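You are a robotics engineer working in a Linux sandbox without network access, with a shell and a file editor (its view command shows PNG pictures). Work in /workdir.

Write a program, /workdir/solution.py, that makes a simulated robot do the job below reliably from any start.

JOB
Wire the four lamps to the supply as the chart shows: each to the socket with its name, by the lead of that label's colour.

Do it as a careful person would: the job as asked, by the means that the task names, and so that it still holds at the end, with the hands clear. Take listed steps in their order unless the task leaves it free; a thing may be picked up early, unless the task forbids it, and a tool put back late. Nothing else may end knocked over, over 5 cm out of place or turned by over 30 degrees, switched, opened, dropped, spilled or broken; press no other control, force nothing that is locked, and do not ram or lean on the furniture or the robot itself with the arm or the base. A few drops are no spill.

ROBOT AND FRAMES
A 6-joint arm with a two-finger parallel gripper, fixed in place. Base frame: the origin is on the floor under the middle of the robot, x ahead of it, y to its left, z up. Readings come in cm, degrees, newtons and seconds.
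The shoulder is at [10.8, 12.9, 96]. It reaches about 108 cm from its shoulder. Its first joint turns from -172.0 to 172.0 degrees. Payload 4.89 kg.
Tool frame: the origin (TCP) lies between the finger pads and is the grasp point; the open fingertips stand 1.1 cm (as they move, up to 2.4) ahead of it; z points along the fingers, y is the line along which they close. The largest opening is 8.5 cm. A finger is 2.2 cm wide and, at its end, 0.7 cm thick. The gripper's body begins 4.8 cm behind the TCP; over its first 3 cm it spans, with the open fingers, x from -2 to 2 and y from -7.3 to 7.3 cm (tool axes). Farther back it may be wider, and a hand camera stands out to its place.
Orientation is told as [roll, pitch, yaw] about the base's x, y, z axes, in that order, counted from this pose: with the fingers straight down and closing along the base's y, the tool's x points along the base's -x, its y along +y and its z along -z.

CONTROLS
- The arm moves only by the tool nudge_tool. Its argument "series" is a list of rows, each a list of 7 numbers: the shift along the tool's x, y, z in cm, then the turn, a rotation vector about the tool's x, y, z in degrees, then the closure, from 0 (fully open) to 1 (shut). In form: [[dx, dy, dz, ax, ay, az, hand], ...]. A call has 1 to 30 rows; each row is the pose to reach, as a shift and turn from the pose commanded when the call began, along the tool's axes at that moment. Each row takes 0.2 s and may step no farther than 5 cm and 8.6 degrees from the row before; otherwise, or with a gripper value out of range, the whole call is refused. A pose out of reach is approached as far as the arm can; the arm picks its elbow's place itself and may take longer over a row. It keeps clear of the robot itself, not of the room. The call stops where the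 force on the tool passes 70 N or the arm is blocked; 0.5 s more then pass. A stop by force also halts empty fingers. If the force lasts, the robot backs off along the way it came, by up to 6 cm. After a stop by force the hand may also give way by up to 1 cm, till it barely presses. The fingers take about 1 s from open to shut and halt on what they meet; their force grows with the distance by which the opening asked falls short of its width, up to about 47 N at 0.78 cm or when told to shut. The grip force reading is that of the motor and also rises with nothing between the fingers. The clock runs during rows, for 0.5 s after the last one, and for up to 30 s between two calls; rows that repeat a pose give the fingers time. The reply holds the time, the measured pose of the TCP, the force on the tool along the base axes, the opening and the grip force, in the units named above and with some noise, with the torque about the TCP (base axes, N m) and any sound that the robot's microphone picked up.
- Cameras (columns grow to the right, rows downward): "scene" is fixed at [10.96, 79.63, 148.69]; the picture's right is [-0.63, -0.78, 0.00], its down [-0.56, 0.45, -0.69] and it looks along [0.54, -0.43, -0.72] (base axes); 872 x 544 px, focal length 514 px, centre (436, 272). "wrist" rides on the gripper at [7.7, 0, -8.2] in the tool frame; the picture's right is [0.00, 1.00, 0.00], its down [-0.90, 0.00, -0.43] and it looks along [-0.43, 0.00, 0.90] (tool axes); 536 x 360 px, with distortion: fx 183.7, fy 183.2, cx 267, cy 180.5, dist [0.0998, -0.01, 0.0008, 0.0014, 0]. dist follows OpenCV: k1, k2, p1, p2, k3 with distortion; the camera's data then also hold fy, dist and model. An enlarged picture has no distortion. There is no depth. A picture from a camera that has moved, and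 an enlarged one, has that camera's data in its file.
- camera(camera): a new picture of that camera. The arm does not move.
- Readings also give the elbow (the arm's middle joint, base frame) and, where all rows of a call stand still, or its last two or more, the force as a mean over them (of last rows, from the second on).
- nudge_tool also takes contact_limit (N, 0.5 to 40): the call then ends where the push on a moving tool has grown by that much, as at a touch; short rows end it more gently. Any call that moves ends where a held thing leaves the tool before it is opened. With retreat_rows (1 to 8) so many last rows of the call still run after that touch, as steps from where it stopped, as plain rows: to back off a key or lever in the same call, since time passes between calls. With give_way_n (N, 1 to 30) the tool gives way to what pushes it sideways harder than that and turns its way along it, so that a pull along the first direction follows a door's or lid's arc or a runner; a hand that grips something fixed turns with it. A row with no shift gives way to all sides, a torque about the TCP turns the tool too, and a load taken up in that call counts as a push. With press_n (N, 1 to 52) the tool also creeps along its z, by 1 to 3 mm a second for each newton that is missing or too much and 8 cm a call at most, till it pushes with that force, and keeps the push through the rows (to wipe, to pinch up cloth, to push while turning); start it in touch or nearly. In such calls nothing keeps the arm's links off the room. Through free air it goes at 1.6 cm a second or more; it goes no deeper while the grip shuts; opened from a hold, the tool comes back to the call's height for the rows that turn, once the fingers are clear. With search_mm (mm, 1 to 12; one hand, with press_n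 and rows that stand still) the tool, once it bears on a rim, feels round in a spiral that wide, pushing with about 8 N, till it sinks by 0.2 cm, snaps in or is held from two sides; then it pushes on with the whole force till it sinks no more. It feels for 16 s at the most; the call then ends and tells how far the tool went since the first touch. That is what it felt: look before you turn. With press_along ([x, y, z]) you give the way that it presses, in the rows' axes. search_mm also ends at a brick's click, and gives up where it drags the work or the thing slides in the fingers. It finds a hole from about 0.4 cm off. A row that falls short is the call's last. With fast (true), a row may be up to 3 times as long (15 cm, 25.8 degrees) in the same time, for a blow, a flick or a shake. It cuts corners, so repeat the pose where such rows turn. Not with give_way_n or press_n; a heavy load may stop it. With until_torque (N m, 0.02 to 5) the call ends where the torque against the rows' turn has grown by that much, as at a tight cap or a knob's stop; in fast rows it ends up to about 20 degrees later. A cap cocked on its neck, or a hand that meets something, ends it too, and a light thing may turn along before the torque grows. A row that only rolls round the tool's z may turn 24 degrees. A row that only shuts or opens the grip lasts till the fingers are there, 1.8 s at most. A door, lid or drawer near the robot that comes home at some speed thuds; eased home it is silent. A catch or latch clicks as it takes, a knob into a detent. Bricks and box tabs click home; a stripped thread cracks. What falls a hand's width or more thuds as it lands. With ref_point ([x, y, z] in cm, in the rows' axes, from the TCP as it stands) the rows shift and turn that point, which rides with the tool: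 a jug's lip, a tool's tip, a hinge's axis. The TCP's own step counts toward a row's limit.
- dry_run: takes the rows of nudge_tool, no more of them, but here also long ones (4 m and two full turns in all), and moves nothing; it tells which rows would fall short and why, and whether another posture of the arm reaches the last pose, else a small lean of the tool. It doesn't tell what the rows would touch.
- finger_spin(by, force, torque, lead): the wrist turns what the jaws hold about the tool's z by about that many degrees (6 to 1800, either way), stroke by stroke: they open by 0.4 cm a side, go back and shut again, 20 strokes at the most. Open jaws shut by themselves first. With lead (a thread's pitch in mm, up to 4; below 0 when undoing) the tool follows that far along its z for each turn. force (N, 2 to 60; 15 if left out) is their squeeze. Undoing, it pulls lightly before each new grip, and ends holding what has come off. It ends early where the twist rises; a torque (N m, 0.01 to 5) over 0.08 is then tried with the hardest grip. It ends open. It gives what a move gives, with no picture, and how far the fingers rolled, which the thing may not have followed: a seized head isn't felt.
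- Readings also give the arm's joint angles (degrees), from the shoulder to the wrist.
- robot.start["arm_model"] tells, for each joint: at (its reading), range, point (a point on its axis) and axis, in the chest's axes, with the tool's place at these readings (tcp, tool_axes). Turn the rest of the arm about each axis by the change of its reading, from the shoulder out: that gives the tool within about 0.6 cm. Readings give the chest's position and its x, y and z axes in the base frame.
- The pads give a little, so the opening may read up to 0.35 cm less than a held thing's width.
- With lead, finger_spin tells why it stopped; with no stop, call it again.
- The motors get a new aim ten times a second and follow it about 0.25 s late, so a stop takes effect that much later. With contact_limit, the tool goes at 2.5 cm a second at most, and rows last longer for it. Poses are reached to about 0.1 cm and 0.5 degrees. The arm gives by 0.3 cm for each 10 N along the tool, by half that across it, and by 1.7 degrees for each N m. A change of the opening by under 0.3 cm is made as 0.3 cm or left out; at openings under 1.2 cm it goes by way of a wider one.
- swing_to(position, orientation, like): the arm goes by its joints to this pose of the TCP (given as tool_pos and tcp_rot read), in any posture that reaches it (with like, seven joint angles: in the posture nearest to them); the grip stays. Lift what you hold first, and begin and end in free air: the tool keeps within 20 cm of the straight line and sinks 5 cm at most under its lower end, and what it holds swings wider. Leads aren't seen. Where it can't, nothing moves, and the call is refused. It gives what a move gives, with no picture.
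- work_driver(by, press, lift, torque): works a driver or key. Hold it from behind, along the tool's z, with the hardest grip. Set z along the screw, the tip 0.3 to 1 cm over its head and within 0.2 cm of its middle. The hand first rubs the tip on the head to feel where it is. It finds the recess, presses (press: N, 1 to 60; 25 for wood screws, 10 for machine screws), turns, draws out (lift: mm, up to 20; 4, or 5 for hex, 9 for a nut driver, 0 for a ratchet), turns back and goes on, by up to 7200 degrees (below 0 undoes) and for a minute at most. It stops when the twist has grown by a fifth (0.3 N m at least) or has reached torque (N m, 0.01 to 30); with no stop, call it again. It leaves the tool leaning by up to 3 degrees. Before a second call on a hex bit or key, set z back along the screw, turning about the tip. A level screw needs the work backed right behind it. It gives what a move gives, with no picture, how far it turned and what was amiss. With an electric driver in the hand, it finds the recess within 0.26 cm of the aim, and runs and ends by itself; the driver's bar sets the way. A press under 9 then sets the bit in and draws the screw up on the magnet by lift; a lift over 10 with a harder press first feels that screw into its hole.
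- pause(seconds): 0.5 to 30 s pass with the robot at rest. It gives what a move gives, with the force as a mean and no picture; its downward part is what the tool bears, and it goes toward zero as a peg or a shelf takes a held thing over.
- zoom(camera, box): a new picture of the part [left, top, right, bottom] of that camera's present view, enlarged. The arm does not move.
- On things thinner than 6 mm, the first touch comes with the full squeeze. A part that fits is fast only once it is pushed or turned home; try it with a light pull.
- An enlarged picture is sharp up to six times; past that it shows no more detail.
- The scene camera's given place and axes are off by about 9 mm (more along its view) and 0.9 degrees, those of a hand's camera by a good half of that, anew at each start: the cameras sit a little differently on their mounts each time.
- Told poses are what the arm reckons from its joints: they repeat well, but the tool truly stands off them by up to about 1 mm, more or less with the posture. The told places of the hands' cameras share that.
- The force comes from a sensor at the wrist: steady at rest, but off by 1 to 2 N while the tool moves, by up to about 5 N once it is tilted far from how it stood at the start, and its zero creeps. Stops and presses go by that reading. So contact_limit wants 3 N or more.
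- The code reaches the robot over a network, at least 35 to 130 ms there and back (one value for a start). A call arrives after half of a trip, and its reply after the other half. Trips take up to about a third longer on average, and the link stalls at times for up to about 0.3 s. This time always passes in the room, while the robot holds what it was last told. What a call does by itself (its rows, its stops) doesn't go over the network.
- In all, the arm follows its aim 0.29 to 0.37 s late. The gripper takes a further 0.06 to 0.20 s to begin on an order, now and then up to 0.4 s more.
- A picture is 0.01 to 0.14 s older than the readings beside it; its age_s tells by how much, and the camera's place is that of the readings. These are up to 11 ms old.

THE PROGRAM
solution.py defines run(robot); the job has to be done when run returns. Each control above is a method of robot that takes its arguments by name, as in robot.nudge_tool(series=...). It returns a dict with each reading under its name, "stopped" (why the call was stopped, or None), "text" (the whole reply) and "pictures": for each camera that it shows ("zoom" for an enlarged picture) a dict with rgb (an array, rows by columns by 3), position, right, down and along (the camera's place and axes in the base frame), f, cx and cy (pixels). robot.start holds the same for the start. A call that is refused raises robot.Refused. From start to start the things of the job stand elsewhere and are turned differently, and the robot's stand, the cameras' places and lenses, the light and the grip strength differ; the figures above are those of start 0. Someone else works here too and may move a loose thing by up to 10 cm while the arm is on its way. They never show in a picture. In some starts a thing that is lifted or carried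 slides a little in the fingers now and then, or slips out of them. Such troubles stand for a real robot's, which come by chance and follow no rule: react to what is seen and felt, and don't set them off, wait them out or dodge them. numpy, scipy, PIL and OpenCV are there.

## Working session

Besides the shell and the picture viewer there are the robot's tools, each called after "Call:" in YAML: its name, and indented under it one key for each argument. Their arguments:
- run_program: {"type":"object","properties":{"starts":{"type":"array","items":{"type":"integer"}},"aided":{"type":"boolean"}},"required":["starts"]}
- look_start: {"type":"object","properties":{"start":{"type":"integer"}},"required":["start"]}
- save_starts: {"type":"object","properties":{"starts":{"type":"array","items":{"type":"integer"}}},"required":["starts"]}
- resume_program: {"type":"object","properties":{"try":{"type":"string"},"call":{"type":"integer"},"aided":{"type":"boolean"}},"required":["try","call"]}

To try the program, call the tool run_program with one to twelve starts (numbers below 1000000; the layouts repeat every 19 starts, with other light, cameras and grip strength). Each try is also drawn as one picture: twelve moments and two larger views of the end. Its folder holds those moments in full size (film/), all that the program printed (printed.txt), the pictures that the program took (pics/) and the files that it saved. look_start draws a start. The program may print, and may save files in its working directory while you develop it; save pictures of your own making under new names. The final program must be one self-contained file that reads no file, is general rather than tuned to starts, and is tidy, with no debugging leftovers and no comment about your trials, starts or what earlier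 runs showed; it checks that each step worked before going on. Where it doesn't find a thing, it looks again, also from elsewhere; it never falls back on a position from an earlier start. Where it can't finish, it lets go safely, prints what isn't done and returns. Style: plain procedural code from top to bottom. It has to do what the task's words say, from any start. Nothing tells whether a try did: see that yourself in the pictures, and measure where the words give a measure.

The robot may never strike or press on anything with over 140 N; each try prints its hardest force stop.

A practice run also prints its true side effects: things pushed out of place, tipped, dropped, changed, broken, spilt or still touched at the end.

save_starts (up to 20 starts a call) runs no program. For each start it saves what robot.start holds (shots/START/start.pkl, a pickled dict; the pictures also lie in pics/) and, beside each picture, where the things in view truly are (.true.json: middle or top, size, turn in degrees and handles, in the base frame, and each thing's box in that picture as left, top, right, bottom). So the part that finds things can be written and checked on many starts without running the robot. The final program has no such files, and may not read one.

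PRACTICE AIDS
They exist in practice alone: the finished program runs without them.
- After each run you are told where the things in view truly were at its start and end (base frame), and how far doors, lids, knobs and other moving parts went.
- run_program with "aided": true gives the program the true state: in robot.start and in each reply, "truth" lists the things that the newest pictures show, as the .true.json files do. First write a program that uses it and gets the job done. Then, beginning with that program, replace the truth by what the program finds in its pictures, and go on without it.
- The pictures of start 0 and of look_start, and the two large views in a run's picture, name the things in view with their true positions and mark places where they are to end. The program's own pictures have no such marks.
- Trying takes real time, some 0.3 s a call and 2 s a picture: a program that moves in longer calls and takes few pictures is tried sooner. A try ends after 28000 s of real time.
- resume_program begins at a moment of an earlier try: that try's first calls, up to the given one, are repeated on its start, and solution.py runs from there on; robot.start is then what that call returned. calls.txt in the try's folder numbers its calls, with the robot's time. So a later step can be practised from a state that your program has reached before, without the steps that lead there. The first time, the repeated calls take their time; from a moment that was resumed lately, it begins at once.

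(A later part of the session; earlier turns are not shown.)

```bash
cd /workdir && cat src/e_find.py src/f_plan.py
```

```text
# ---------------------------------------------------------------- finding the strips and the plugs

def adopt_strips(strips):
    supply = strips["supply"]
    world.update(strips=strips, board=turned(UP * supply["yaw"]), bench=supply["middle"][2] - STRIPS["supply"]["height"],
                 origin=strip_point(supply, 0.0, STRIPS["supply"]["reach"], -STRIPS["supply"]["height"]))


def on_board(u, v, height=0.0):
    """A point told from the bench under the middle of the supply's sockets."""
    return world["origin"] + np.stack(np.broadcast_arrays(u, v, height), -1) @ world["board"].T


def all_labels():
    return np.vstack([label_corners(name, strip, colour) for name, strip in world["strips"].items() for colour in HUES])


def rough_strips(robot):
    """Guesses at the strips, from parts of the scene picture and then from the hand camera's sweep."""
    size = np.array(robot.start["pictures"]["scene"]["rgb"].shape[1::-1])
    for x, y in [(0.5, 0.5), (0.5, 0.65), (0.5, 0.35), *product((0.3, 0.7), (0.25, 0.5, 0.75))]:
        yield find_strips(enlarged(robot, "scene", [*size * [x - 0.25, y - 0.25], *size * [x + 0.25, y + 0.25]]))
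    height = robot.start["tool_pos"][2] + 8
    for bearing in (30, 0, 60, -30, -60):
        place = np.r_[world["shoulder"][:2], height] + 55 * heading(bearing)
        follow(robot, [raised(tool(), height), (place, tool_axes(bearing + 180, 10))])
        yield find_strips(look(robot, tool()[0] + 15 * CORNERS * [1, 1, 0] - 25 * UP))


def find_board(robot):
    """Find both strips, look at them from several sides, and fit them and the camera's mount."""
    for strips in rough_strips(robot):
        if strips is None:
            continue
        adopt_strips(strips)
        front = strips["supply"]["yaw"] - 90
        above = raised(camera_at(on_board(0, 1, 36), front, 22), robot.start["tool_pos"][2])
        if not reachable(*above) or not follow(robot, [raised(tool(), above[0][2]), above]):
            continue
        strips = find_strips(look(robot, on_board(np.array([-24, 24]), np.array([-9, 16]), 4)))
        if strips is None:
            continue
        adopt_strips(strips)
        views = []
        for turn, slant, distance in ((0, 25, 30), (75, 0, 27), (0, -12, 27), (-75, 0, 27), (0, 38, 25)):
            ahead = tool_axes(front + turn, slant) @ EYE_AXES[:, 2]
            pose = camera_at(on_board(0, 5, 4) - distance * ahead, front + turn, slant)
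            if reachable(*pose) and follow(robot, [pose], holds=3):
                views.append(look(robot, all_labels().mean(0) + 1.2 * (all_labels() - all_labels().mean(0)), False))
        if len(views) > 3 and calibrate(views) < 0.5:
            adopt_strips(world["strips"])
            return True
        world["mount"] = np.zeros(6)
    return False


def survey(robot, colour, attempt):
    """Look over the bench. Gives the places of that colour's loose plugs, and notes where cords lie."""
    u, v = np.meshgrid(np.arange(-60, 60, 0.125), np.arange(-18, 30, 0.125))
    grid = on_board(u, v, BODY[1])
    over = (0, -20, 20)[attempt % 3]
    for back in range(0, 30, 3):
        pose = camera_at(on_board(over, -2 - back, 45), world["strips"]["supply"]["yaw"] - 90, 5 - back)
        if reachable(*pose, 0.5):
            break
    travel(robot, pose)
    wanted, coloured = np.zeros(u.shape, np.uint8), np.zeros(u.shape, np.uint8)
    for left, right in ((-60, over), (over, 60)):
        view = look(robot, on_board(np.array([left - 2, right + 2] * 2), np.array([-16, -16, 22, 22])))
        pixels, half = project(view, grid).astype(np.float32), (u >= left) & (u < right)
        for chart, mask in ((wanted, loose_mask(view, colour)), (coloured, layer(view, "any") > 0.25)):
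            chart[half] = cv2.remap(mask.astype(np.float32), pixels, None, cv2.INTER_LINEAR)[half] > 0.5
    world["lying"] = grid[::4, ::4][(cv2.dilate(coloured & ~wanted, disc(3)) > 0)[::4, ::4]]
    spots = [middle for middle, hull in body_patches(wanted, coloured, 8, 1.15 if attempt < 3 else 0.85)
             if cv2.contourArea(hull.astype(np.float32)) < 16 * 64]
    return [on_board(u[0, 0] + x / 8, v[0, 0] + y / 8, BODY[1]) for x, y in spots]


def study(robot, colour, near):
    """Look at a plug from three sides; gives its pose or None."""
    poses = [viewpoint(near, ahead, aside, 27) for ahead, aside in ((4, -16), (-18, 0), (4, 16))]
    poses = [pose for pose in poses if pose is not None]
    if poses and np.linalg.norm(poses[-1][0] - tool()[0]) < np.linalg.norm(poses[0][0] - tool()[0]):
        poses.reverse()
    views = [look(robot, near + CORNERS * [4.5, 4.5, 2] + UP) for pose in poses if travel(robot, pose, 17)]
    return plug_in(views, colour, near) if len(views) > 1 else None


# ---------------------------------------------------------------- choosing grasps and places

def seated_pose(name, colour, way=1):
    along = way * heading(world["strips"][name]["yaw"])
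    return socket_of(name, colour) + BODY[2] * UP, np.column_stack([along, np.cross(-UP, along), -UP])


def way_in(name, colour, held):
    """Which way round a plug, held so in the tool, can go into its socket; None if neither."""
    ways = []
    for way in (1, -1):
        at, axes = compose(seated_pose(name, colour, way), inverse(held))
        if reachable(at + np.outer([0, 6], UP), np.array([axes] * 2)).all():
            room, height = clearances(at + 0.45 * UP, axes, 2 * BODY[0])
            if room > 0.2 and height > 1:
                ways.append((abs(posture(at, axes)[1]), way))
    return min(ways)[1] if ways else None


def hand_on(middle, nose, top, half_height, slant):
    """Tool poses that take plugs from their top side, the fingers slanted toward the nose and the pads
    ending short of the body's front."""
    sin, cos = np.sin(np.radians(slant))[..., None], np.cos(np.radians(slant))[..., None]
    x, z = nose * cos + top * sin, nose * sin - top * cos
    tip = middle + nose * (BODY[2] - 0.3 - PAD * cos) + top * (PAD * np.abs(sin) - half_height - 0.3)
    return tip - TIP * z, np.stack([x, np.cross(z, x), z], -1)


def grasps(plug, slants, flips):
    """The grasps of a plug that the arm reaches and that have room, the best first."""
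    side, sign, yaw, roll, slant, flip, play = np.array(list(product(
        (0, 1), (1, -1), (0, -12, 12), (0, -15, 15, -30, 30), slants, flips, (1.6, 0.7)))).T
    side = side.astype(int)
    own_top = sign[:, None] * np.eye(3)[1 - side]
    settled = plug[1] @ turned(yaw[:, None] * own_top) @ turned(np.outer(roll, UP))
    top = np.einsum("nij,nj->ni", settled, own_top)
    at, axes = hand_on(plug[0], settled[..., 2], top, BODY[1 - side, None], slant)
    axes[..., :2] *= flip[:, None, None]
    low = np.clip(placed(plug, np.vstack([CORNERS * BODY, UP * 2.3 + CORNERS * NOSE * [1, 1, 0]]))[:, 2].min()
                  - world["bench"], -0.15, 0.05)
    cost = (np.abs(yaw) / 10 + np.abs(roll) / 14 + np.abs(slant - slants[0]) / 12 + 0.5 * side
            + 1.2 * (flip < 0) + 1.0 * (play < 1))
    found = []
    for width, spare in product(2 * BODY[:2], (1.6, 0.7)):
        pick = np.flatnonzero((2 * BODY[side] == width) & (play == spare) & reachable(at + 3.5 * UP, axes))
        if spare < 1:
            pick = pick[np.abs(yaw[pick]) + np.abs(roll[pick]) < 16]
        lift = np.maximum(low + 0.13 - clearances(at[pick], axes[pick], width + spare)[1], 0)
        lift /= np.maximum(top[pick, 2], 0.05)
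        there = at[pick] + lift[:, None] * top[pick]
        room = np.min([clearances(there + rise * UP, axes[pick], width + spare)[0] for rise in (0, 1.5, 3.5)], 0)
        for i, place, up, free in zip(pick, there, lift, room):
            if up < 0.8 and free > 0.08:
                pose = place, axes[i]
                found.append({"cost": cost[i] + 4 * max(up - 0.45, 0) + 3 * max(0.6 - free, 0), "tool": pose,
                              "held": compose(inverse(pose), (plug[0], settled[i])), "top": own_top[i],
                              "width": width, "opening": width + spare})
    return sorted(found, key=lambda grasp: grasp["cost"])


def choose_grasp(name, colour, plug, failed):
    """The best grasp unlike those that failed: one fit to plug in with, else one to move the plug with."""
    def fresh(grasp):
        return all(np.linalg.norm(grasp["tool"][0] - at) > 1.5 or turn_between(grasp["tool"][1], axes) > 10
                   for at, axes in failed)

    for grasp in grasps(plug, (60, 65, 54, 48), (1,))[:60]:
        if grasp["cost"] < 4 and fresh(grasp) and way_in(name, colour, grasp["held"]):
            return {**grasp, "fit": True}
    return next(({**grasp, "fit": False} for grasp in grasps(plug, (10, -10, -25, 30, 50), (1, -1)) if fresh(grasp)),
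                None)


def resting_place(grasp, anchor, tried):
    """The tool pose that lays a held plug on free bench, where it can be taken with slanted fingers.
    anchor is the socket that holds the lead's other end, or None."""
    plug = compose(tool(), grasp["held"])
    u, v, turn = np.array(list(product(np.arange(-39, 40, 2.0), np.arange(-11, 2, 2.0), range(-120, 121, 15)))).T
    own = np.column_stack([np.cross(grasp["top"], UP), grasp["top"], UP])
    half_height = abs(grasp["top"] @ BODY)
    middle, nose = on_board(u, v, half_height), heading(world["strips"]["supply"]["yaw"] - 90 + turn)
    source = plug[0] - 15 * plug[1][:, 2] if anchor is None else anchor
    pull = (middle - source) * [1, 1, 0]
    cost = angle_between(nose, pull) / 25 + np.linalg.norm(middle - plug[0], axis=1) / 12 + np.maximum(-9 - v, 0) / 4
    if anchor is not None:
        distance = np.linalg.norm(pull, axis=1)
        cost += np.maximum(25 - distance, 0) / 4 + 99 * (distance > 0.7 * CORD)
    for place in tried:
        cost += 2 * (np.linalg.norm(middle - place, axis=1) < 4)
    if len(world["lying"]):
        cost += np.maximum(4 - cKDTree(world["lying"]).query(middle)[0], 0)
    axes = np.stack([np.cross(UP, nose), np.broadcast_to(UP, nose.shape), nose], -1) @ own.T @ grasp["held"][1].T
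    at = middle - axes @ grasp["held"][0]
    good = np.flatnonzero(reachable(at + 3 * UP, axes) & (room_at(middle) > 3.5) & (cost < 50))
    again = [hand_on(middle - 1.5 * nose + 0.45 * UP, nose @ turned(UP * off), UP, half_height, np.full(len(u), 60))
             for off in (-10, 10)]
    for place, frame in again:
        good = good[reachable(place[good] + 3.5 * UP, frame[good], 1.0)]
    for place, frame in again + [(at, axes)]:
        good = good[clearances(place[good], frame[good], 3.4)[0] > 1.0]
    if not len(good):
        return None
    best = good[np.argmin(cost[good])]
    return at[best] + UP * max(0.1 - clearances(at[best], axes[best], 2.0)[1], 0), axes[best]
```

```bash
cd /workdir && cat src/g_work.py dev/hooks.py dev/load.py dev/draw.py dev/build.py dev/one.py
```

```text
# ---------------------------------------------------------------- handling a plug

def around(plug, size=2.9):
    return plug[0] + size * np.vstack([np.eye(3), -np.eye(3)])


def holding(grasp):
    return abs(world["reply"]["grip_width"] - grasp["width"] + 0.05) < 0.22


def let_go(robot, opening):
    """Open the jaws and draw the hand out backward."""
    set_jaws(robot, opening)
    here = tool()
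    follow(robot, [raised(shifted(here, 6 * unit(UP - here[1][:, 2])), 0)], 2.0)


def take(robot, colour, plug, grasp):
    """Close the jaws on the plug, following it if it gives way. False if they don't get it."""
    goal, world["opening"] = grasp["tool"], grasp["opening"]
    if not travel(robot, shifted(goal, 3.5 * UP), 17):
        return False
    for height in (3.5, 0):
        tip = 2 if abs(plug[1][2, 2]) < 0.1 else 8
        now, borne = fit_plug([look(robot, around(plug, 3.4))], colour, plug, (0.6, 0.6, 0.04 * tip, tip / 2, tip / 2, 12),
                              reaches=(0.6, 0.4, 0.2, 0.1, 0.06))
        if likeness(borne) < 0.5:
            if height:
                return False
            break
        moved = compose(now, compose(inverse(plug), goal))
        moved = shifted(moved, UP * max(clearances(*goal, 2)[1].clip(max=0.13) - clearances(*moved, 2)[1], 0))
        if not height and np.linalg.norm(moved[0] - goal[0]) < 0.15:
            break
        if clearances(*moved, grasp["opening"])[0] < 0 or not reachable(*moved, -0.8):
            return False
        goal, plug = moved, now
        if not follow(robot, [shifted(goal, 0.6 * height * UP), goal], 0.5, contact_limit=8):
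            if tool()[0][2] > goal[0][2] + 0.6:
                return False
    set_jaws(robot, 0)
    return holding(grasp)


def pose_in_hand(view, colour, held, trust):
    """Where the picture shows the plug in the tool's frame, or None; trust is how far off held may be."""
    at, axes = view["tool"]
    plug = compose(view["tool"], held)
    slack = (0.15 * trust, 0.15, 0.15 * trust, 0.7, 2 * trust, 0.7)
    fits = [fit_plug([view], colour, plug, slack, axes)]
    if likeness(fits[0][1]) < 0.7:
        for pitch, slide in product((0, -15, 15), (-0.5, 0.5)):
            start = plug[0] + slide * plug[1][:, 2], turned(pitch * axes[:, 1]) @ plug[1]
            fits.append(fit_plug([view], colour, start, (0.5, 0.15, 0.5, 0.7, 12, 0.7), axes))
    plug, borne = max(fits, key=lambda fit: likeness(fit[1]))
    return compose(inverse(view["tool"]), plug) if likeness(borne) > 0.45 else None


def load_of(grasp):
    return [np.r_[placed(grasp["held"], UP * along), 1.0] for along in (0, 1.4)]


def put_down(robot, grasp, anchor, tried):
    """Lay the held plug where it is better to take. Gives the place."""
    goal = resting_place(grasp, anchor, tried)
    if goal is not None:
        travel(robot, shifted(goal, 1.5 * UP), 6, 2.5, load_of(grasp))
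        follow(robot, [goal], 0.4, contact_limit=5)
    else:
        follow(robot, [grasp["tool"]], 0.5, contact_limit=5)
    place = compose(tool(), grasp["held"])[0]
    let_go(robot, grasp["width"] + 1.6)
    return place


def socket_shift(view, name, colour):
    """How far the label in this picture shows its socket to lie from where it is reckoned."""
    strip, shift = world["strips"][name], np.zeros(3)
    for reach in (0.25, 0.12, 0.06):
        local, normals, pixels = label_marks({**view, "at": view["at"] - shift}, name, colour, reach)
        if len(local) < 12:
            return np.zeros(3)

        def misses(x):
            points = strip_point({**strip, "yaw": strip["yaw"] + x[3]}, *(local - pivot).T) + centre + x[:3]
            return np.r_[np.sum((project(view, points) - pixels) * normals, -1) / 2, x / [0.15, 0.15, 0.15, 0.5]]

        pivot = np.array([place_in_row(name, strip, colour), STRIPS[name]["reach"], 0])
        centre = socket_of(name, colour) - strip["middle"]
        shift = least_squares(misses, np.r_[shift, 0], loss="cauchy", f_scale=2 * reach / 0.12).x[:3]
    return shift


def line_up(robot, plug, held):
    """Bring the held plug to that pose as closely as the arm can."""
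    goal = compose(plug, inverse(held))
    for _ in range(3):
        follow(robot, [goal], 1.0, holds=2)
        now = compose(tool(), held)
        if np.linalg.norm((placed(now, 2.3 * UP) - placed(plug, 2.3 * UP))[:2]) < 0.03:
            break


def press(robot, seat, held):
    """Push the plug down, giving way sideways, till it snaps, bears on the rim or takes the full force.
    Ends with the push eased off. Gives whether it snapped, and how far it stands over its seat."""
    step(robot, np.zeros(3), 1)
    rest, aim, world["heard"] = force(), tool()[0], ""
    shift = -UP * max(compose(tool(), held)[0][2] - seat[0][2] - 0.75, 0.25)
    for _ in range(16):
        step(robot, shift)
        aim, felt = aim + shift, force() - rest
        proud = compose(tool(), held)[0][2] - seat[0][2]
        if "snap" in world["heard"] or felt[2] > (8 if proud > 0.75 else 20 if proud > 0.65 else 50) or proud < -0.4:
            break
        shift = np.r_[np.clip(0.012 * felt[:2], -0.08, 0.08), -0.3 if felt[2] < 15 else -0.45]
    snapped = "snap" in world["heard"]
    step(robot, tool()[0] - aim - 0.03 * UP, 1)
    return snapped, proud


def plug_in_socket(robot, name, colour, grasp):
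    """Carry the held plug over its socket and push it home. False if it is still in the hand, or lost."""
    way = way_in(name, colour, grasp["held"])
    seat = seated_pose(name, colour, way)
    over, via = compose(shifted(seat, 3.5 * UP), inverse(grasp["held"])), []
    if name == "supply":
        via = [shifted(over, -6 * world["board"][:, 1])]
    travel(robot, over, 11 if name == "supply" else 14, 2.5, load_of(grasp), via)
    for attempt, (along, across) in enumerate(SEARCH):
        if not holding(grasp):
            return False
        if attempt % 3 == 0:
            line_up(robot, shifted(seat, 1.6 * UP), grasp["held"])
            view = look(robot, np.vstack([placed(compose(tool(), grasp["held"]), CORNERS * [1.2, 0.8, 2.6]),
                                          label_corners(name, world["strips"][name], colour) + 0.3 * CORNERS[::2]]))
            grasp["held"] = pose_in_hand(view, colour, grasp["held"], 0.5) or grasp["held"]
            if way_in(name, colour, grasp["held"]) != way:
                break
            seat = shifted(seated_pose(name, colour, way), socket_shift(view, name, colour))
        line_up(robot, shifted(seat, world["board"] @ [along, across, 1.35]), grasp["held"])
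        snapped, proud = press(robot, seat, grasp["held"])
        if not snapped and proud < 0.65:
            set_jaws(robot, grasp["width"] + 0.5)
            step(robot, 0.4 * UP, 0)
            set_jaws(robot, 0)
            grasp["held"] = compose(inverse(tool()), shifted(seat, proud * UP))
            snapped, proud = press(robot, seat, grasp["held"])
        if snapped or proud < 0.2:
            let_go(robot, grasp["width"] + 1.4)
            return True
        step(robot, (1.5 - proud) * UP, 0)
    follow(robot, [shifted(tool(), 5 * UP)], 1.5)
    return False


def is_home(view, name, colour):
    seat = seated_pose(name, colour)
    plug, borne = fit_plug([view], colour, seat, (0.1, 0.1, 0.4, 1, 1, 1), reaches=(0.4, 0.2, 0.1, 0.06))
    return borne["body"] > 0.4 and plug[0][2] < seat[0][2] + 0.3


# ---------------------------------------------------------------- the job

def connect(robot, name, colour):
    """Get a loose plug of that colour into that socket, in several attempts."""
    other = next(key for key in STRIPS if key != name)
    anchor = socket_of(other, colour) if (other, colour) in world["seated"] else None
    near, failed, tried, misses = None, [], [], 0
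    for _ in range(12):
        places = [near] if near is not None else sorted(
            survey(robot, colour, misses), key=lambda place: np.linalg.norm(place - socket_of(name, colour)))
        near = grasp = None
        for place in places[:3]:
            plug = study(robot, colour, place)
            grasp = plug and choose_grasp(name, colour, plug, failed)
            if grasp:
                break
        if not grasp:
            misses += 1
            continue
        if not take(robot, colour, plug, grasp):
            failed.append(grasp["tool"])
            let_go(robot, grasp["opening"])
            near = plug[0]
            continue
        follow(robot, [raised(shifted(tool(), 2.5 * UP), 0)], 1.5)
        if grasp["fit"]:
            held = pose_in_hand(look(robot, around(compose(tool(), grasp["held"]))), colour, grasp["held"], 1.0)
            grasp["held"] = held or grasp["held"]
            if held and way_in(name, colour, held) and plug_in_socket(robot, name, colour, grasp):
                world["seated"].add((name, colour))
                return True
        if holding(grasp):
            near = put_down(robot, grasp, anchor, tried)
            tried.append(near)
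        else:
            let_go(robot, grasp["opening"])
    return False


def lead_order():
    """A lead whose lamp socket lies behind another's supply socket goes before that one: the hand
    reaches over the supply."""
    def blocks(colour):
        u = {name: {c: socket_of(name, c) @ world["board"][:, 0] for c in HUES} for name in STRIPS}
        return -min(abs(u["supply"][colour] - u["lamp"][c]) for c in HUES if c != colour)

    return sorted(HUES, key=lambda colour: round(blocks(colour)))


def run(robot):
    world.update(reply=robot.start, offset=np.zeros(3), mount=np.zeros(6), opening=STROKE, heard="", seated=set(),
                 lens=view_of(robot.start["pictures"]["wrist"]),
                 shoulder=np.add(robot.start["chest position"], robot.start["arm_model"]["point"][0]))
    if not find_board(robot):
        print("Not done: the supply and the lamps were not found.")
        return
    for colour, name in product(lead_order(), STRIPS):
        connect(robot, name, colour)
    travel(robot, camera_at(on_board(0, -10, 35), world["strips"]["supply"]["yaw"] - 90, 0))
    for colour, name in product(HUES, STRIPS):
        if (name, colour) not in world["seated"]:
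            print(f"Not done: the {colour} lead is not in its {name} socket.")


# ================= development only =================
import pickle as _pk, time as _tm
np.set_printoptions(precision=2, suppress=True, linewidth=200)
_D = {'calls': 0, 'n': 0, 'depth': 0, 'truth': None}
class _Proxy:
    def __init__(s, r): s._r = r; s.start = r.start; s.Refused = r.Refused
    def __getattr__(s, k):
        f = getattr(s._r, k)
        def g(**kw):
            r = f(**kw); _D['calls'] += 1
            if r.get('truth') is not None: _D['truth'] = r['truth']
            if r.get('stopped') or r.get('heard'): _say('  !', k, r.get('stopped'), r.get('heard'), 'F', r.get('contact_force'), 'w', r.get('grip_width'))
            return r
        return g
def _say(*a): print(f"[{_D['calls']:4d} {world.get('reply', {}).get('t', 0):6.1f}]", *a)
def _uv(p): return ((p - world['origin']) @ world['board']).round(2)
def _plug(p):
    n = p[1][:, 2] @ world['board']
    return f"{_uv(p[0])} head {(azimuth(n) + 270) % 360 - 180:.0f} down {-np.degrees(np.arcsin(n[2])):.0f} roll {np.degrees(np.arctan2(abs(p[1][2, 0]), abs(p[1][2, 1]))):.0f}"
def _held(h):
    n = h[1][:, 2]; a = np.degrees(np.arctan2(n[2], n[0]))
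    gap = BODY[2] - max((np.array([s * PAD, 0, TIP]) - h[0]) @ n for s in (1, -1))
    return f"{h[0].round(3)} a {a:.1f} yaw {np.degrees(np.arcsin(n[1])):.1f} gap {gap:.2f}"
def _strip(a):
    if isinstance(a, dict) and 'rgb' in a: return {k: v for k, v in a.items() if k not in ('rgb', 'maps')}
    if isinstance(a, (list, tuple)): return type(a)(_strip(b) for b in a)
    return None if isinstance(a, _Proxy) else a
def _state(): return {k: (_strip(v) if k != 'reply' else {a: b for a, b in v.items() if a != 'pictures'}) for k, v in world.items()}
def _wrap(name, after=None, save=False, before=None):
    f = globals()[name]
    def g(*a):
        if before: _say(name, before(*a))
        blob = _pk.dumps((_strip(a), _state())) if save else None
        t = _tm.process_time(); r = f(*a); t = _tm.process_time() - t
        if save:
            with open(f"d{_D['calls']:04d}_{name}.pkl", 'wb') as o: o.write(blob)
        if after: _say(name, '->', after(r, *a), f'({t:.1f}s)' if t > 1 else '')
        return r
    globals()[name] = g
_enlarged = enlarged
def enlarged(robot, camera, box):
    v = _enlarged(robot, camera, box); v['id'] = _D['calls']; return v
def _truth(colour, p):
    T = [t for t in (_D['truth'] or []) if t['name'] == colour + ' plug']
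    if not T: return ''
    t = min(T, key=lambda t: np.linalg.norm(t['centre'] - p[0]))
    return f" | err {(p[0] - t['centre']) @ world['board']} tilt {t.get('tilt')}"
_fit = fit_plug
def fit_plug(views, colour, plug, *a, **k):
    r = _fit(views, colour, plug, *a, **k)
    _D['fit'] = r[1]
    if len(views) == 1:
        _say('    fit', views[0].get('id'), 'moved', (r[0][0] - plug[0]) @ world['board'], f"{turn_between(r[0][1], plug[1]):.1f}deg", np.array(list(r[1].values())), _truth(colour, r[0]))
        with open(f"d{_D['calls']:04d}_fit.pkl", 'wb') as o: _pk.dump((_strip((views, colour, plug, a, k, r)), _state()), o)
    return r
_step = step
def step(robot, shift, holds=2):
    r = _step(robot, shift, holds)
    _say('      step', shift @ world['board'], 'at', _uv(tool()[0]), 'F', force() @ world['board'], r['grip_width']); return r
_wrap('calibrate', lambda r, *a: f"{r:.2f} {world['mount']} {[(s['middle'], round(s['yaw'], 2)) for s in world['strips'].values()]}", True)
_wrap('survey', lambda r, *a: [_uv(p)[:2].round(1).tolist() for p in r])
_wrap('plug_in', lambda r, v, c, n: r and _plug(r) + _truth(c, r), True)
_wrap('choose_grasp', lambda r, *a: r and f"fit {r['fit']} cost {r['cost']:.1f} w {r['width']} open {r['opening']:.1f} held {_held(r['held'])}", True)
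_wrap('take', lambda r, *a: f"{r} width {world['reply']['grip_width']}")
_wrap('pose_in_hand', lambda r, *a: r and _held(r), True)
_wrap('resting_place', lambda r, g, *a: r and _plug(compose(r, g['held'])), True)
_wrap('socket_shift', lambda r, *a: r @ world['board'], True)
_wrap('line_up', lambda r, _, p, h: f"err {(placed(compose(tool(), h), 2.3 * UP) - placed(p, 2.3 * UP)) @ world['board']} {turn_between(compose(tool(), h)[1], p[1]):.1f}")
_wrap('press', lambda r, *a: f"{r[0]} {r[1]:.2f}")
_wrap('connect', lambda r, _, n, c: f"======= {n} {c} {r}", True, lambda _, n, c: f"======= {n} {c}")
_run = run
def run(robot):
    _run(_Proxy(robot))
import glob, pickle, json, sys, time
sys.path.insert(0,'/workdir/dev')
from grid import grid
exec(compile(''.join(open(f).read() for f in sorted(glob.glob('/workdir/src/*.py'))),'sol','exec'))
np.set_printoptions(precision=2,suppress=True,linewidth=200)
def draw(view,colour,plug,k=2,reach=0.08):
    im=cv2.resize(view['rgb'],None,fx=k,fy=k,interpolation=cv2.INTER_CUBIC)
    marks,scale=plug_marks(view,colour,plug,reach)
    for part,(local,n,px,seen) in marks.items():
        for p,q,s in zip(project(view,placed(plug,local)),px,seen):
            cv2.circle(im,tuple(((p+.5)*k-.5).round().astype(int)),2,(255,0,255),-1)
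            if s: cv2.circle(im,tuple(((q+.5)*k-.5).round().astype(int)),1,(0,255,255),-1)
    return im
def tell(plug):
    n=plug[1][:,2]; return f"{plug[0].round(2)} az {azimuth(n):.1f} down {-np.degrees(np.arcsin(n[2])):.1f} roll {np.degrees(np.arctan2(abs(plug[1][2,0]),abs(plug[1][2,1]))):.1f}"
def revive(run,a):
    if isinstance(a,dict) and 'id' in a and 'axes' in a:
        f=glob.glob(f"{run}/pics/{a['id']:03d}_zoom.png")[0]
        return {**a,'rgb':cv2.imread(f)[:,:,::-1].copy(),'maps':{}}
    if isinstance(a,(list,tuple)): return type(a)(revive(run,b) for b in a)
    return a
def case(f):
    a,st=pickle.load(open(f,'rb')); world.clear(); world.update(st)
    return revive(f.rsplit('/',1)[0],a)
def _uv(p): return ((p - world['origin']) @ world['board']).round(2)
def _plug(p):
    n = p[1][:, 2] @ world['board']
    return f"{_uv(p[0])} head {(azimuth(n) + 270) % 360 - 180:.0f} down {-np.degrees(np.arcsin(n[2])):.0f} roll {np.degrees(np.arctan2(abs(p[1][2, 0]), abs(p[1][2, 1]))):.0f}"
def _held(h):
    n = h[1][:, 2]; a = np.degrees(np.arctan2(n[2], n[0]))
    gap = BODY[2] - max((np.array([s * PAD, 0, TIP]) - h[0]) @ n for s in (1, -1))
    return f"{h[0].round(3)} a {a:.1f} yaw {np.degrees(np.arcsin(n[1])):.1f} gap {gap:.2f}"
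def label(im,t): cv2.putText(im,str(t),(6,30),0,1,(255,255,0),2); return im
import glob, sys
s=''.join(open(f).read() for f in sorted(glob.glob('/workdir/src/*.py')))
if 'final' not in sys.argv:
    s+=open('/workdir/dev/hooks.py').read()
    for f in sys.argv[1:]: s+=open(f).read()
compile(s,'s','exec'); open('/workdir/solution.py','w').write(s); print(len(s.splitlines()),'lines')

def lead_order(): return ['red', 'green']
```

```bash
cd /workdir && ls runs/012_start1 | head -30; ls runs/012_start1/pics | head -30; ls runs/012_start1/pics | wc -l; head -30 runs/012_start1/calls.txt; ls runs/012_start1/pics/*zoom.json | head -3; cat $(ls runs/012_start1/pics/*zoom.json | sed -n 3p)
```

```text
calls.txt
d0023_calibrate.pkl
d0032_choose_grasp.pkl
d0032_plug_in.pkl
d0034_fit.pkl
d0036_fit.pkl
d0038_resting_place.pkl
d0048_choose_grasp.pkl
d0048_plug_in.pkl
d0050_fit.pkl
d0052_fit.pkl
d0055_fit.pkl
d0055_pose_in_hand.pkl
d0060_fit.pkl
d0060_pose_in_hand.pkl
d0060_socket_shift.pkl
d0079_connect.pkl
d0088_choose_grasp.pkl
d0088_plug_in.pkl
d0090_fit.pkl
d0092_fit.pkl
d0095_fit.pkl
d0095_pose_in_hand.pkl
d0100_fit.pkl
d0100_pose_in_hand.pkl
d0100_socket_shift.pkl
d0129_fit.pkl
d0129_pose_in_hand.pkl
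d0129_socket_shift.pkl
d0162_fit.pkl
000_scene.json
000_scene.png
000_wrist.json
000_wrist.png
001_zoom.json
001_zoom.png
003_zoom.json
003_zoom.png
004_zoom.json
004_zoom.png
005_zoom.json
005_zoom.png
006_zoom.json
006_zoom.png
007_zoom.json
007_zoom.png
008_zoom.json
008_zoom.png
009_zoom.json
009_zoom.png
011_zoom.json
011_zoom.png
012_zoom.json
012_zoom.png
014_zoom.json
014_zoom.png
017_zoom.json
017_zoom.png
019_zoom.json
019_zoom.png
156
1 0.1 s zoom
2 2.7 s nudge_tool
3 2.9 s zoom
4 3.1 s zoom
5 3.5 s zoom
6 4.0 s zoom
7 4.4 s zoom
8 4.8 s zoom
9 5.2 s zoom
10 5.6 s zoom
11 5.9 s zoom
12 8.2 s nudge_tool
13 8.3 s zoom
14 10.4 s nudge_tool
15 10.6 s zoom
16 12.2 s nudge_tool
17 12.3 s zoom
18 15.7 s nudge_tool
19 15.8 s zoom
20 19.1 s nudge_tool
21 19.3 s zoom
22 22.6 s nudge_tool
23 22.7 s zoom
24 28.2 s nudge_tool
25 28.4 s zoom
26 28.6 s zoom
27 30.7 s nudge_tool
28 30.9 s zoom
29 32.8 s nudge_tool
30 32.9 s zoom
runs/012_start1/pics/001_zoom.json
runs/012_start1/pics/003_zoom.json
runs/012_start1/pics/004_zoom.json
{"position": [2.29, 74.68, 160.2], "right": [-0.4369, -0.8995, 0.0], "down": [-0.7307, 0.3549, -0.5831], "along": [0.5245, -0.2548, -0.8124], "f": 1010.6, "cx": 436.0, "cy": 108.8, "age_s": 0.071}
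```

```bash
cd /workdir && cat runs/012_start1/printed.txt | cut -c1-220 | head -150
```

```text
[  23   22.6] calibrate -> 0.21 [ 0.04 -0.24 -0.09 -0.43 -0.32 -0.4 ] [(array([57.5 , 50.42, 77.47]), np.float64(-44.86)), (array([48.41, 41.27, 78.28]), np.float64(-44.84))] (2.5s)
[  23   22.6] connect ======= supply red
[  26   28.2] survey -> [[-27.8, 3.5], [-23.0, 3.2]] 
[  32   35.0] plug_in -> [-22.93   3.15   0.64] head -4 down 0 roll 1 | err [0.06 0.12 0.03] tilt 90 (1.4s)
[  32   35.0] choose_grasp -> fit False cost 0.0 w 1.8 open 3.4 held [0.15 0.   2.03] a 10.0 yaw -0.0 gap 0.30 
[  34   39.0]     fit 34 moved [-0.01  0.02  0.04] 0.2deg [1. 1. 1.]  | err [0.05 0.14 0.07] tilt 90
[  36   41.7]     fit 36 moved [ 0.03 -0.03 -0.01] 0.1deg [1.   1.   0.67]  | err [0.08 0.11 0.06] tilt 90
[  37   43.5] take -> True width 1.81 
[  38   44.9] resting_place -> [-23.    -7.     0.71] head 0 down -0 roll 0 
[  48   58.8] plug_in -> [-23.02  -6.93   0.59] head -0 down 0 roll 1 | err [ 0.07  0.15 -0.03] tilt 90 (1.5s)
[  48   58.8] choose_grasp -> fit True cost 0.0 w 1.8 open 3.4 held [-0.55  0.    2.23] a 60.0 yaw 0.0 gap 0.30 
[  50   63.0]     fit 50 moved [ 0.02 -0.09  0.06] 0.4deg [1.  1.  0.9]  | err [0.09 0.06 0.04] tilt 90
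[  52   65.8]     fit 52 moved [-0.   -0.01 -0.  ] 0.5deg [1.  1.  0.8]  | err [0.09 0.05 0.03] tilt 90
[  53   67.6] take -> True width 1.81 
[  55   69.0]     fit 55 moved [-0.02 -0.07 -0.09] 1.6deg [0.42 0.25 1.  ]  | err [ 0.05  0.03 -0.1 ] tilt 90
[  55   69.0]     fit 55 moved [-0.08  0.26  0.32] 10.9deg [0.59 0.5  0.1 ]  | err [-0.01  0.86  0.31] tilt 90
[  55   69.0]     fit 55 moved [-0.04  0.19 -0.19] 4.1deg [0.52 0.2  0.6 ]  | err [ 0.04 -0.21 -0.2 ] tilt 90
[  55   69.0]     fit 55 moved [-0.08 -0.06  0.24] 6.4deg [0.54 0.67 0.12]  | err [-0.    0.54  0.23] tilt 90
[  55   69.0]     fit 55 moved [-0.06  0.13 -0.07] 2.9deg [0.57 0.33 0.25]  | err [ 0.01 -0.28 -0.09] tilt 90
[  55   69.0]     fit 55 moved [-0.07  0.03  0.17] 10.2deg [0.52 0.2  0.1 ]  | err [0.   0.62 0.16] tilt 90
[  55   69.0]     fit 55 moved [-0.05  0.14 -0.04] 2.6deg [0.46 0.   0.6 ]  | err [ 0.02 -0.26 -0.06] tilt 90
[  55   69.0] pose_in_hand -> [-0.58  0.02  2.33] a 61.3 yaw 0.7 gap 0.41 (1.1s)
[  59   79.1] line_up -> err [-0.07  0.02  0.01] 0.5 
[  60   79.1]     fit 60 moved [-0. -0. -0.] 0.8deg [0.46 1.   0.8 ]  | err [ 0.03  0.32 -0.04] tilt 2
[  60   79.1]     fit 60 moved [ 0.    0.59 -0.41] 17.9deg [0.15 0.67 0.75]  | err [0.04 0.92 0.06] tilt 2
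[  60   79.1]     fit 60 moved [-0.03 -0.15  0.03] 2.1deg [0.31 0.75 0.2 ]  | err [ 0.01  0.17 -0.51] tilt 2
[  60   79.1]     fit 60 moved [-0.01  0.76 -0.42] 0.6deg [0.19 0.67 1.  ]  | err [0.03 1.08 0.05] tilt 2
[  60   79.1]     fit 60 moved [-0.02 -0.15  0.16] 5.5deg [0.29 1.   0.2 ]  | err [ 0.02  0.17 -0.37] tilt 2
[  60   79.1]     fit 60 moved [ 0.02 -0.11 -0.38] 8.4deg [0.19 0.9  1.  ]  | err [0.05 0.21 0.09] tilt 2
[  60   79.1]     fit 60 moved [-0.02 -0.06  0.1 ] 5.0deg [0.28 0.8  0.3 ]  | err [ 0.01  0.27 -0.43] tilt 2
[  60   79.1] pose_in_hand -> [-0.58  0.03  2.33] a 60.9 yaw 1.1 gap 0.40 (1.1s)
[  60   79.1] socket_shift -> [-0.    0.05  0.01] 
[  63   84.4] line_up -> err [ 0.01  0.04 -0.01] 0.6 
[  64   85.5]       step [0. 0. 0.] at [-8.97 -1.55  8.6 ] F [-1.92 -0.34  1.69] 1.81
[  65   86.8]       step [ 0.    0.   -0.59] at [-8.99 -1.57  8.14] F [-1.78 -0.47  3.5 ] 1.81
[  66   88.1]       step [ 0.  -0.  -0.3] at [-8.98 -1.59  8.13] F [-1.89 -1.6  10.47] 1.81
[  67   89.2]       step [-0.02 -0.04  0.39] at [-8.98 -1.59  8.14] F [-1.77 -0.49  2.1 ] 1.81
[  67   89.2] press -> False 0.88 
[  68   90.2]       step [0.   0.   0.62] at [-8.97 -1.58  8.76] F [-2.05 -0.06  1.4 ] 1.81
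[  69   91.5] line_up -> err [0.   0.01 0.03] 0.6 
[  70   92.6]       step [0. 0. 0.] at [-9.01 -1.48  8.55] F [-2.09 -0.14  1.31] 1.81
[  71   93.9]       step [ 0.    0.   -0.53] at [-8.99 -1.39  8.1 ] F [-2.23  1.48  2.41] 1.81
[  72   95.2]       step [-0.    0.02 -0.3 ] at [-8.98 -1.41  8.09] F [-3.3   1.59  7.53] 1.81
[  73   96.5]       step [-0.01  0.02 -0.3 ] at [-9.04 -1.39  7.82] F [-4.14  1.72  8.89] 1.81
[  74   97.8]       step [-0.02  0.02 -0.3 ] at [-9.04 -1.41  7.7 ] F [-3.47  1.18 11.75] 1.81
[  75   99.2]       step [-0.02  0.02 -0.3 ] at [-9.05 -1.41  7.6 ] F [-2.37 -2.38 17.05] 1.81
[  76   99.2]   ! nudge_tool None snap F [-2.0, 1.8, 17.8] w 1.81
[  76  100.5]       step [-0.   -0.03 -0.45] at [-9.04 -1.44  7.13] F [-2.78 -0.42 19.71] 1.81
[  77  101.6]       step [ 0.03 -0.01  0.73] at [-9.02 -1.41  7.14] F [-2.54  3.54  2.  ] 1.81
[  77  101.6] press -> True -0.11 
[  79  105.0] connect -> ======= supply red True (7.6s)
[  79  105.0] connect ======= lamp red
[  82  107.4] survey -> [[-29.7, -0.1]] 
[  88  114.6] plug_in -> [-29.59  -0.02   0.69] head -57 down 0 roll 3 | err [-0.02  0.12  0.07] tilt 90 (1.3s)
[  88  114.6] choose_grasp -> fit True cost 0.1 w 1.8 open 3.4 held [-0.59 -0.    2.25] a 60.0 yaw 0.0 gap 0.30 
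[  90  120.0]     fit 90 moved [ 0.01 -0.05  0.01] 1.0deg [1. 1. 1.]  | err [-0.01  0.07  0.08] tilt 90
[  92  122.9]     fit 92 moved [ 0.02 -0.02 -0.04] 0.6deg [0.96 1.   0.8 ]  | err [0.01 0.05 0.04] tilt 90
[  93  124.8] take -> True width 1.81 
[  95  126.1]     fit 95 moved [-0.01  0.01 -0.05] 0.7deg [0.35 1.   1.  ]  | err [-0.05  0.09  0.  ] tilt 90
[  95  126.1]     fit 95 moved [0.12 0.2  0.35] 15.7deg [0.54 0.67 0.4 ]  | err [0.5  0.55 0.4 ] tilt 90
[  95  126.1]     fit 95 moved [0.39 0.28 0.5 ] 1.2deg [0.23 0.5  1.  ]  | err [-0.07  0.09  0.55] tilt 90
[  95  126.1]     fit 95 moved [0.27 0.23 1.24] 11.3deg [0.52 0.8  0.25]  | err [0.65 0.58 1.3 ] tilt 90
[  95  126.1]     fit 95 moved [0.32 0.24 0.71] 5.9deg [0.41 1.   0.12]  | err [-0.14  0.05  0.77] tilt 90
[  95  126.1]     fit 95 moved [-0.45 -0.28 -0.42] 0.8deg [0.46 1.   0.8 ]  | err [-0.07  0.06 -0.36] tilt 90
[  95  126.1]     fit 95 moved [0.39 0.28 0.51] 13.8deg [0.19 0.5  1.  ]  | err [-0.07  0.09  0.57] tilt 90
[  95  126.1] pose_in_hand -> [-0.94  0.02  2.49] a 45.5 yaw 0.5 gap -0.09 
[  99  136.7] line_up -> err [-0.02 -0.07  0.02] 0.5 
[ 100  136.7]     fit 100 moved [ 0.05 -0.01 -0.1 ] 0.6deg [0.31 0.8  0.  ]  | err [0.08 0.55 0.05] tilt 11
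[ 100  136.7]     fit 100 moved [0.03 0.07 0.22] 3.2deg [0.23 0.4  0.  ]  | err [0.06 0.63 0.87] tilt 11
[ 100  136.7]     fit 100 moved [0.03 0.24 0.09] 3.2deg [0.41 1.   0.  ]  | err [ 0.06  0.81 -0.26] tilt 11
[ 100  136.7]     fit 100 moved [0.01 0.25 0.02] 2.3deg [0.31 0.4  0.  ]  | err [0.05 0.81 0.67] tilt 11
[ 100  136.7]     fit 100 moved [0.03 0.28 0.26] 8.4deg [0.64 1.   0.  ]  | err [ 0.06  0.84 -0.09] tilt 11
[ 100  136.7]     fit 100 moved [0.04 0.08 0.23] 3.5deg [0.19 0.4  0.  ]  | err [0.07 0.64 0.88] tilt 11
[ 100  136.7]     fit 100 moved [0.01 0.39 0.06] 0.6deg [0.46 1.   0.  ]  | err [ 0.05  0.96 -0.29] tilt 11
[ 100  136.7] pose_in_hand -> [-0.97 -0.01  2.85] a 52.1 yaw 0.1 gap 0.37 
[ 100  136.7] socket_shift -> [ 0.05  0.07 -0.  ] 
[ 103  141.6] line_up -> err [0.04 0.02 0.08] 0.6 
[ 104  142.7]       step [0. 0. 0.] at [ 4.09 10.09  7.78] F [-3.04 -0.4   1.24] 1.81
[ 105  144.0]       step [ 0.    0.   -0.67] at [ 4.06 10.09  7.1 ] F [-3.33 -0.79  3.31] 1.81
[ 106  145.3]       step [-0.  -0.  -0.3] at [ 4.05 10.06  7.09] F [-3.64 -1.31  7.94] 1.81
[ 107  146.7]       step [-0.01 -0.01 -0.3 ] at [ 4.04 10.04  7.08] F [-4.03 -2.13 13.75] 1.81
[ 108  147.8]       step [-0.04 -0.03  0.54] at [ 4.01 10.03  7.12] F [-2.76 -0.2   4.6 ] 1.81
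[ 108  147.8] press -> False 0.76 
[ 109  148.7]       step [0.   0.   0.74] at [ 4.03 10.03  7.72] F [-2.83 -0.7   1.  ] 1.81
[ 110  150.0] line_up -> err [-0.02 -0.01 -0.01] 0.6 
[ 111  151.1]       step [0. 0. 0.] at [ 3.99 10.13  7.7 ] F [-2.58 -0.88  1.21] 1.81
[ 112  152.4]       step [ 0.   0.  -0.6] at [ 3.96 10.1   7.17] F [-2.55 -0.51  1.55] 1.81
[ 113  153.8]       step [ 0.   0.  -0.3] at [ 3.99 10.12  7.12] F [-2.8  -1.39  6.13] 1.81
[ 114  155.1]       step [-0.   -0.01 -0.3 ] at [ 3.99 10.1   7.11] F [-3.01 -2.51 12.79] 1.81
[ 115  156.2]       step [ 0.   -0.03  0.58] at [ 3.99 10.12  7.12] F [-2.76 -0.35  2.2 ] 1.81
[ 115  156.2] press -> False 0.79 
[ 116  157.1]       step [0.   0.   0.71] at [ 3.95 10.09  7.83] F [-2.97 -0.56  1.2 ] 1.81
[ 119  161.1] line_up -> err [ 0.01 -0.05 -0.  ] 0.5 
[ 120  162.2]       step [0. 0. 0.] at [4.06 9.9  7.7 ] F [-2.67 -0.52  1.29] 1.81
[ 121  163.5]       step [ 0.   0.  -0.6] at [4.03 9.92 7.12] F [-2.8  -0.52  2.1 ] 1.81
[ 122  164.8]       step [-0.   0.  -0.3] at [4.04 9.91 7.11] F [-3.32 -1.5   7.07] 1.81
[ 123  166.1]       step [-0.01 -0.01 -0.3 ] at [4.04 9.9  7.1 ] F [-3.63 -2.17 13.27] 1.81
[ 124  167.2]       step [-0.01  0.    0.57] at [4.03 9.96 7.11] F [-1.84 -1.55  4.2 ] 1.81
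[ 124  167.2] press -> False 0.78 
[ 125  168.2]       step [0.   0.   0.72] at [4.03 9.94 7.74] F [-2.62 -0.91  1.4 ] 1.81
[ 128  172.1] line_up -> err [0.01 0.01 0.07] 0.5 
[ 129  172.1]     fit 129 moved [-0.05 -0.01  0.03] 0.7deg [0.08 0.4  0.4 ]  | err [ 0.06  0.77 -0.15] tilt 4
[ 129  172.1]     fit 129 moved [-0.03 -0.41 -0.32] 1.1deg [0.04 0.3  1.  ]  | err [ 0.08  0.37 -0.  ] tilt 4
[ 129  172.1]     fit 129 moved [-0.05 -0.3   0.28] 1.0deg [0.04 0.6  0.2 ]  | err [ 0.05  0.48 -0.4 ] tilt 4
[ 129  172.1]     fit 129 moved [-0.02  0.1  -0.22] 1.7deg [0.16 0.   1.  ]  | err [0.08 0.88 0.09] tilt 4
[ 129  172.1]     fit 129 moved [-0.05 -0.22 -0.02] 0.8deg [0.07 0.62 0.  ]  | err [ 0.05  0.55 -0.7 ] tilt 4
[ 129  172.1]     fit 129 moved [-0.02 -0.34 -0.25] 4.5deg [0.12 0.3  1.  ]  | err [0.09 0.43 0.07] tilt 4
[ 129  172.1]     fit 129 moved [-0.03 -0.04 -0.09] 8.8deg [0.08 0.6  0.  ]  | err [ 0.07  0.73 -0.77] tilt 4
[ 129  172.1] pose_in_hand -> None 
[ 129  172.1] socket_shift -> [ 0.07  0.08 -0.  ] 
[ 132  177.2] line_up -> err [ 0.02  0.02 -0.01] 0.5 
[ 133  178.3]       step [0. 0. 0.] at [ 4.09 10.08  7.68] F [-2.62 -0.64  1.46] 1.81
[ 134  179.6]       step [ 0.    0.   -0.58] at [ 4.07 10.04  7.14] F [-2.71 -0.68  1.51] 1.81
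[ 135  180.9]       step [-0.  -0.  -0.3] at [ 4.09 10.03  7.1 ] F [-3.17 -1.86  6.32] 1.81
[ 136  182.2]       step [-0.01 -0.01 -0.3 ] at [ 4.09 10.01  7.09] F [-3.53 -2.85 12.64] 1.81
[ 137  183.4]       step [ 0.   -0.05  0.56] at [4.12 9.95 7.11] F [-2.62 -0.35  2.3 ] 1.81
[ 137  183.4] press -> False 0.77 
[ 138  184.3]       step [0.   0.   0.73] at [4.11 9.96 7.82] F [-2.76 -0.77  1.2 ] 1.81
[ 141  188.2] line_up -> err [-0.05  0.01 -0.01] 0.6 
[ 142  189.3]       step [0. 0. 0.] at [ 4.   10.27  7.69] F [-2.97 -0.77  1.51] 1.81
[ 143  190.7]       step [ 0.    0.   -0.59] at [ 3.97 10.27  7.09] F [-2.85 -0.17  2.72] 1.81
[ 144  192.0]       step [ 0.    0.01 -0.3 ] at [ 3.98 10.25  7.09] F [-3.07 -1.29  7.61] 1.81
[ 145  193.3]       step [-0.   -0.01 -0.3 ] at [ 3.98 10.23  7.08] F [-3.41 -2.23 13.06] 1.81
[ 146  194.4]       step [-0.02 -0.04  0.55] at [ 3.98 10.26  7.09] F [-2.76  0.36  4.4 ] 1.81
[ 146  194.4] press -> False 0.76 
[ 147  195.3]       step [0.   0.   0.74] at [ 4.01 10.15  7.79] F [-2.62 -0.63  1.2 ] 1.81
[ 150  199.3] line_up -> err [ 0.04  0.02 -0.02] 0.6 
[ 151  200.4]       step [0. 0. 0.] at [4.09 9.88 7.68] F [-2.51 -0.71  1.65] 1.81
[ 152  201.7]       step [ 0.    0.   -0.58] at [4.1  9.87 7.15] F [-2.66 -0.74  1.6 ] 1.81
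[ 153  203.0]       step [-0.  -0.  -0.3] at [4.11 9.87 7.07] F [-2.76 -1.56  6.13] 1.81
[ 154  204.3]       step [-0.   -0.01 -0.3 ] at [4.12 9.85 7.05] F [-3.17 -2.32 13.26] 1.81
[ 155  205.6]       step [-0.01 -0.02 -0.3 ] at [4.13 9.84 7.05] F [-3.55 -2.6  17.51] 1.81
[ 156  206.9]       step [-0.01 -0.02 -0.45] at [4.11 9.81 7.03] F [-2.22 -3.27 26.51] 1.81
[ 157  208.1]       step [ 0.05 -0.01  1.25] at [4.13 9.87 7.07] F [-2.69 -0.13  4.3 ] 1.81
[ 157  208.1] press -> False 0.75 
[ 158  209.0]       step [0.   0.   0.75] at [4.1  9.84 7.79] F [-2.48 -0.63  1.4 ] 1.81
[ 161  212.9] line_up -> err [-0.04 -0.02  0.05] 0.6 
[ 162  212.9]     fit 162 moved [-0.01 -0.01  0.03] 0.8deg [0.04 0.4  0.4 ]  | err [ 0.11  0.8  -0.16] tilt 4
[ 162  212.9]     fit 162 moved [-0.03 -0.39 -0.32] 0.9deg [0.04 0.4  1.  ]  | err [ 0.09  0.42 -0.01] tilt 4
[ 162  212.9]     fit 162 moved [-0.04  0.06 -0.09] 13.0deg [0.08 0.88 0.  ]  | err [ 0.07  0.86 -0.78] tilt 4
[ 162  212.9]     fit 162 moved [-0.03  0.29 -0.2 ] 1.4deg [0.19 0.12 1.  ]  | err [0.09 1.1  0.11] tilt 4
[ 162  212.9]     fit 162 moved [-0.05  0.17 -0.14] 2.2deg [0.11 0.88 0.  ]  | err [ 0.06  0.98 -0.82] tilt 4
[ 162  212.9]     fit 162 moved [-0.02 -0.31 -0.25] 4.3deg [0.16 0.4  1.  ]  | err [0.1  0.5  0.06] tilt 4
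[ 162  212.9]     fit 162 moved [-0.05  0.03 -0.09] 7.6deg [0.08 0.6  0.  ]  | err [ 0.06  0.83 -0.78] tilt 4
[ 162  212.9] pose_in_hand -> None (1.1s)
[ 162  212.9] socket_shift -> [0.05 0.06 0.  ] 
[ 165  218.2] line_up -> err [-0.01 -0.02  0.08] 0.6 
[ 166  219.3]       step [0. 0. 0.] at [ 4.01 10.01  7.78] F [-2.46 -0.64  1.53] 1.81
[ 167  220.6]       step [ 0.    0.   -0.68] at [ 4.02 10.    7.07] F [-2.64 -0.81  2.77] 1.81
[ 168  221.9]       step [-0.  -0.  -0.3] at [ 4.03 10.    7.06] F [-2.78 -1.67  7.62] 1.81
```

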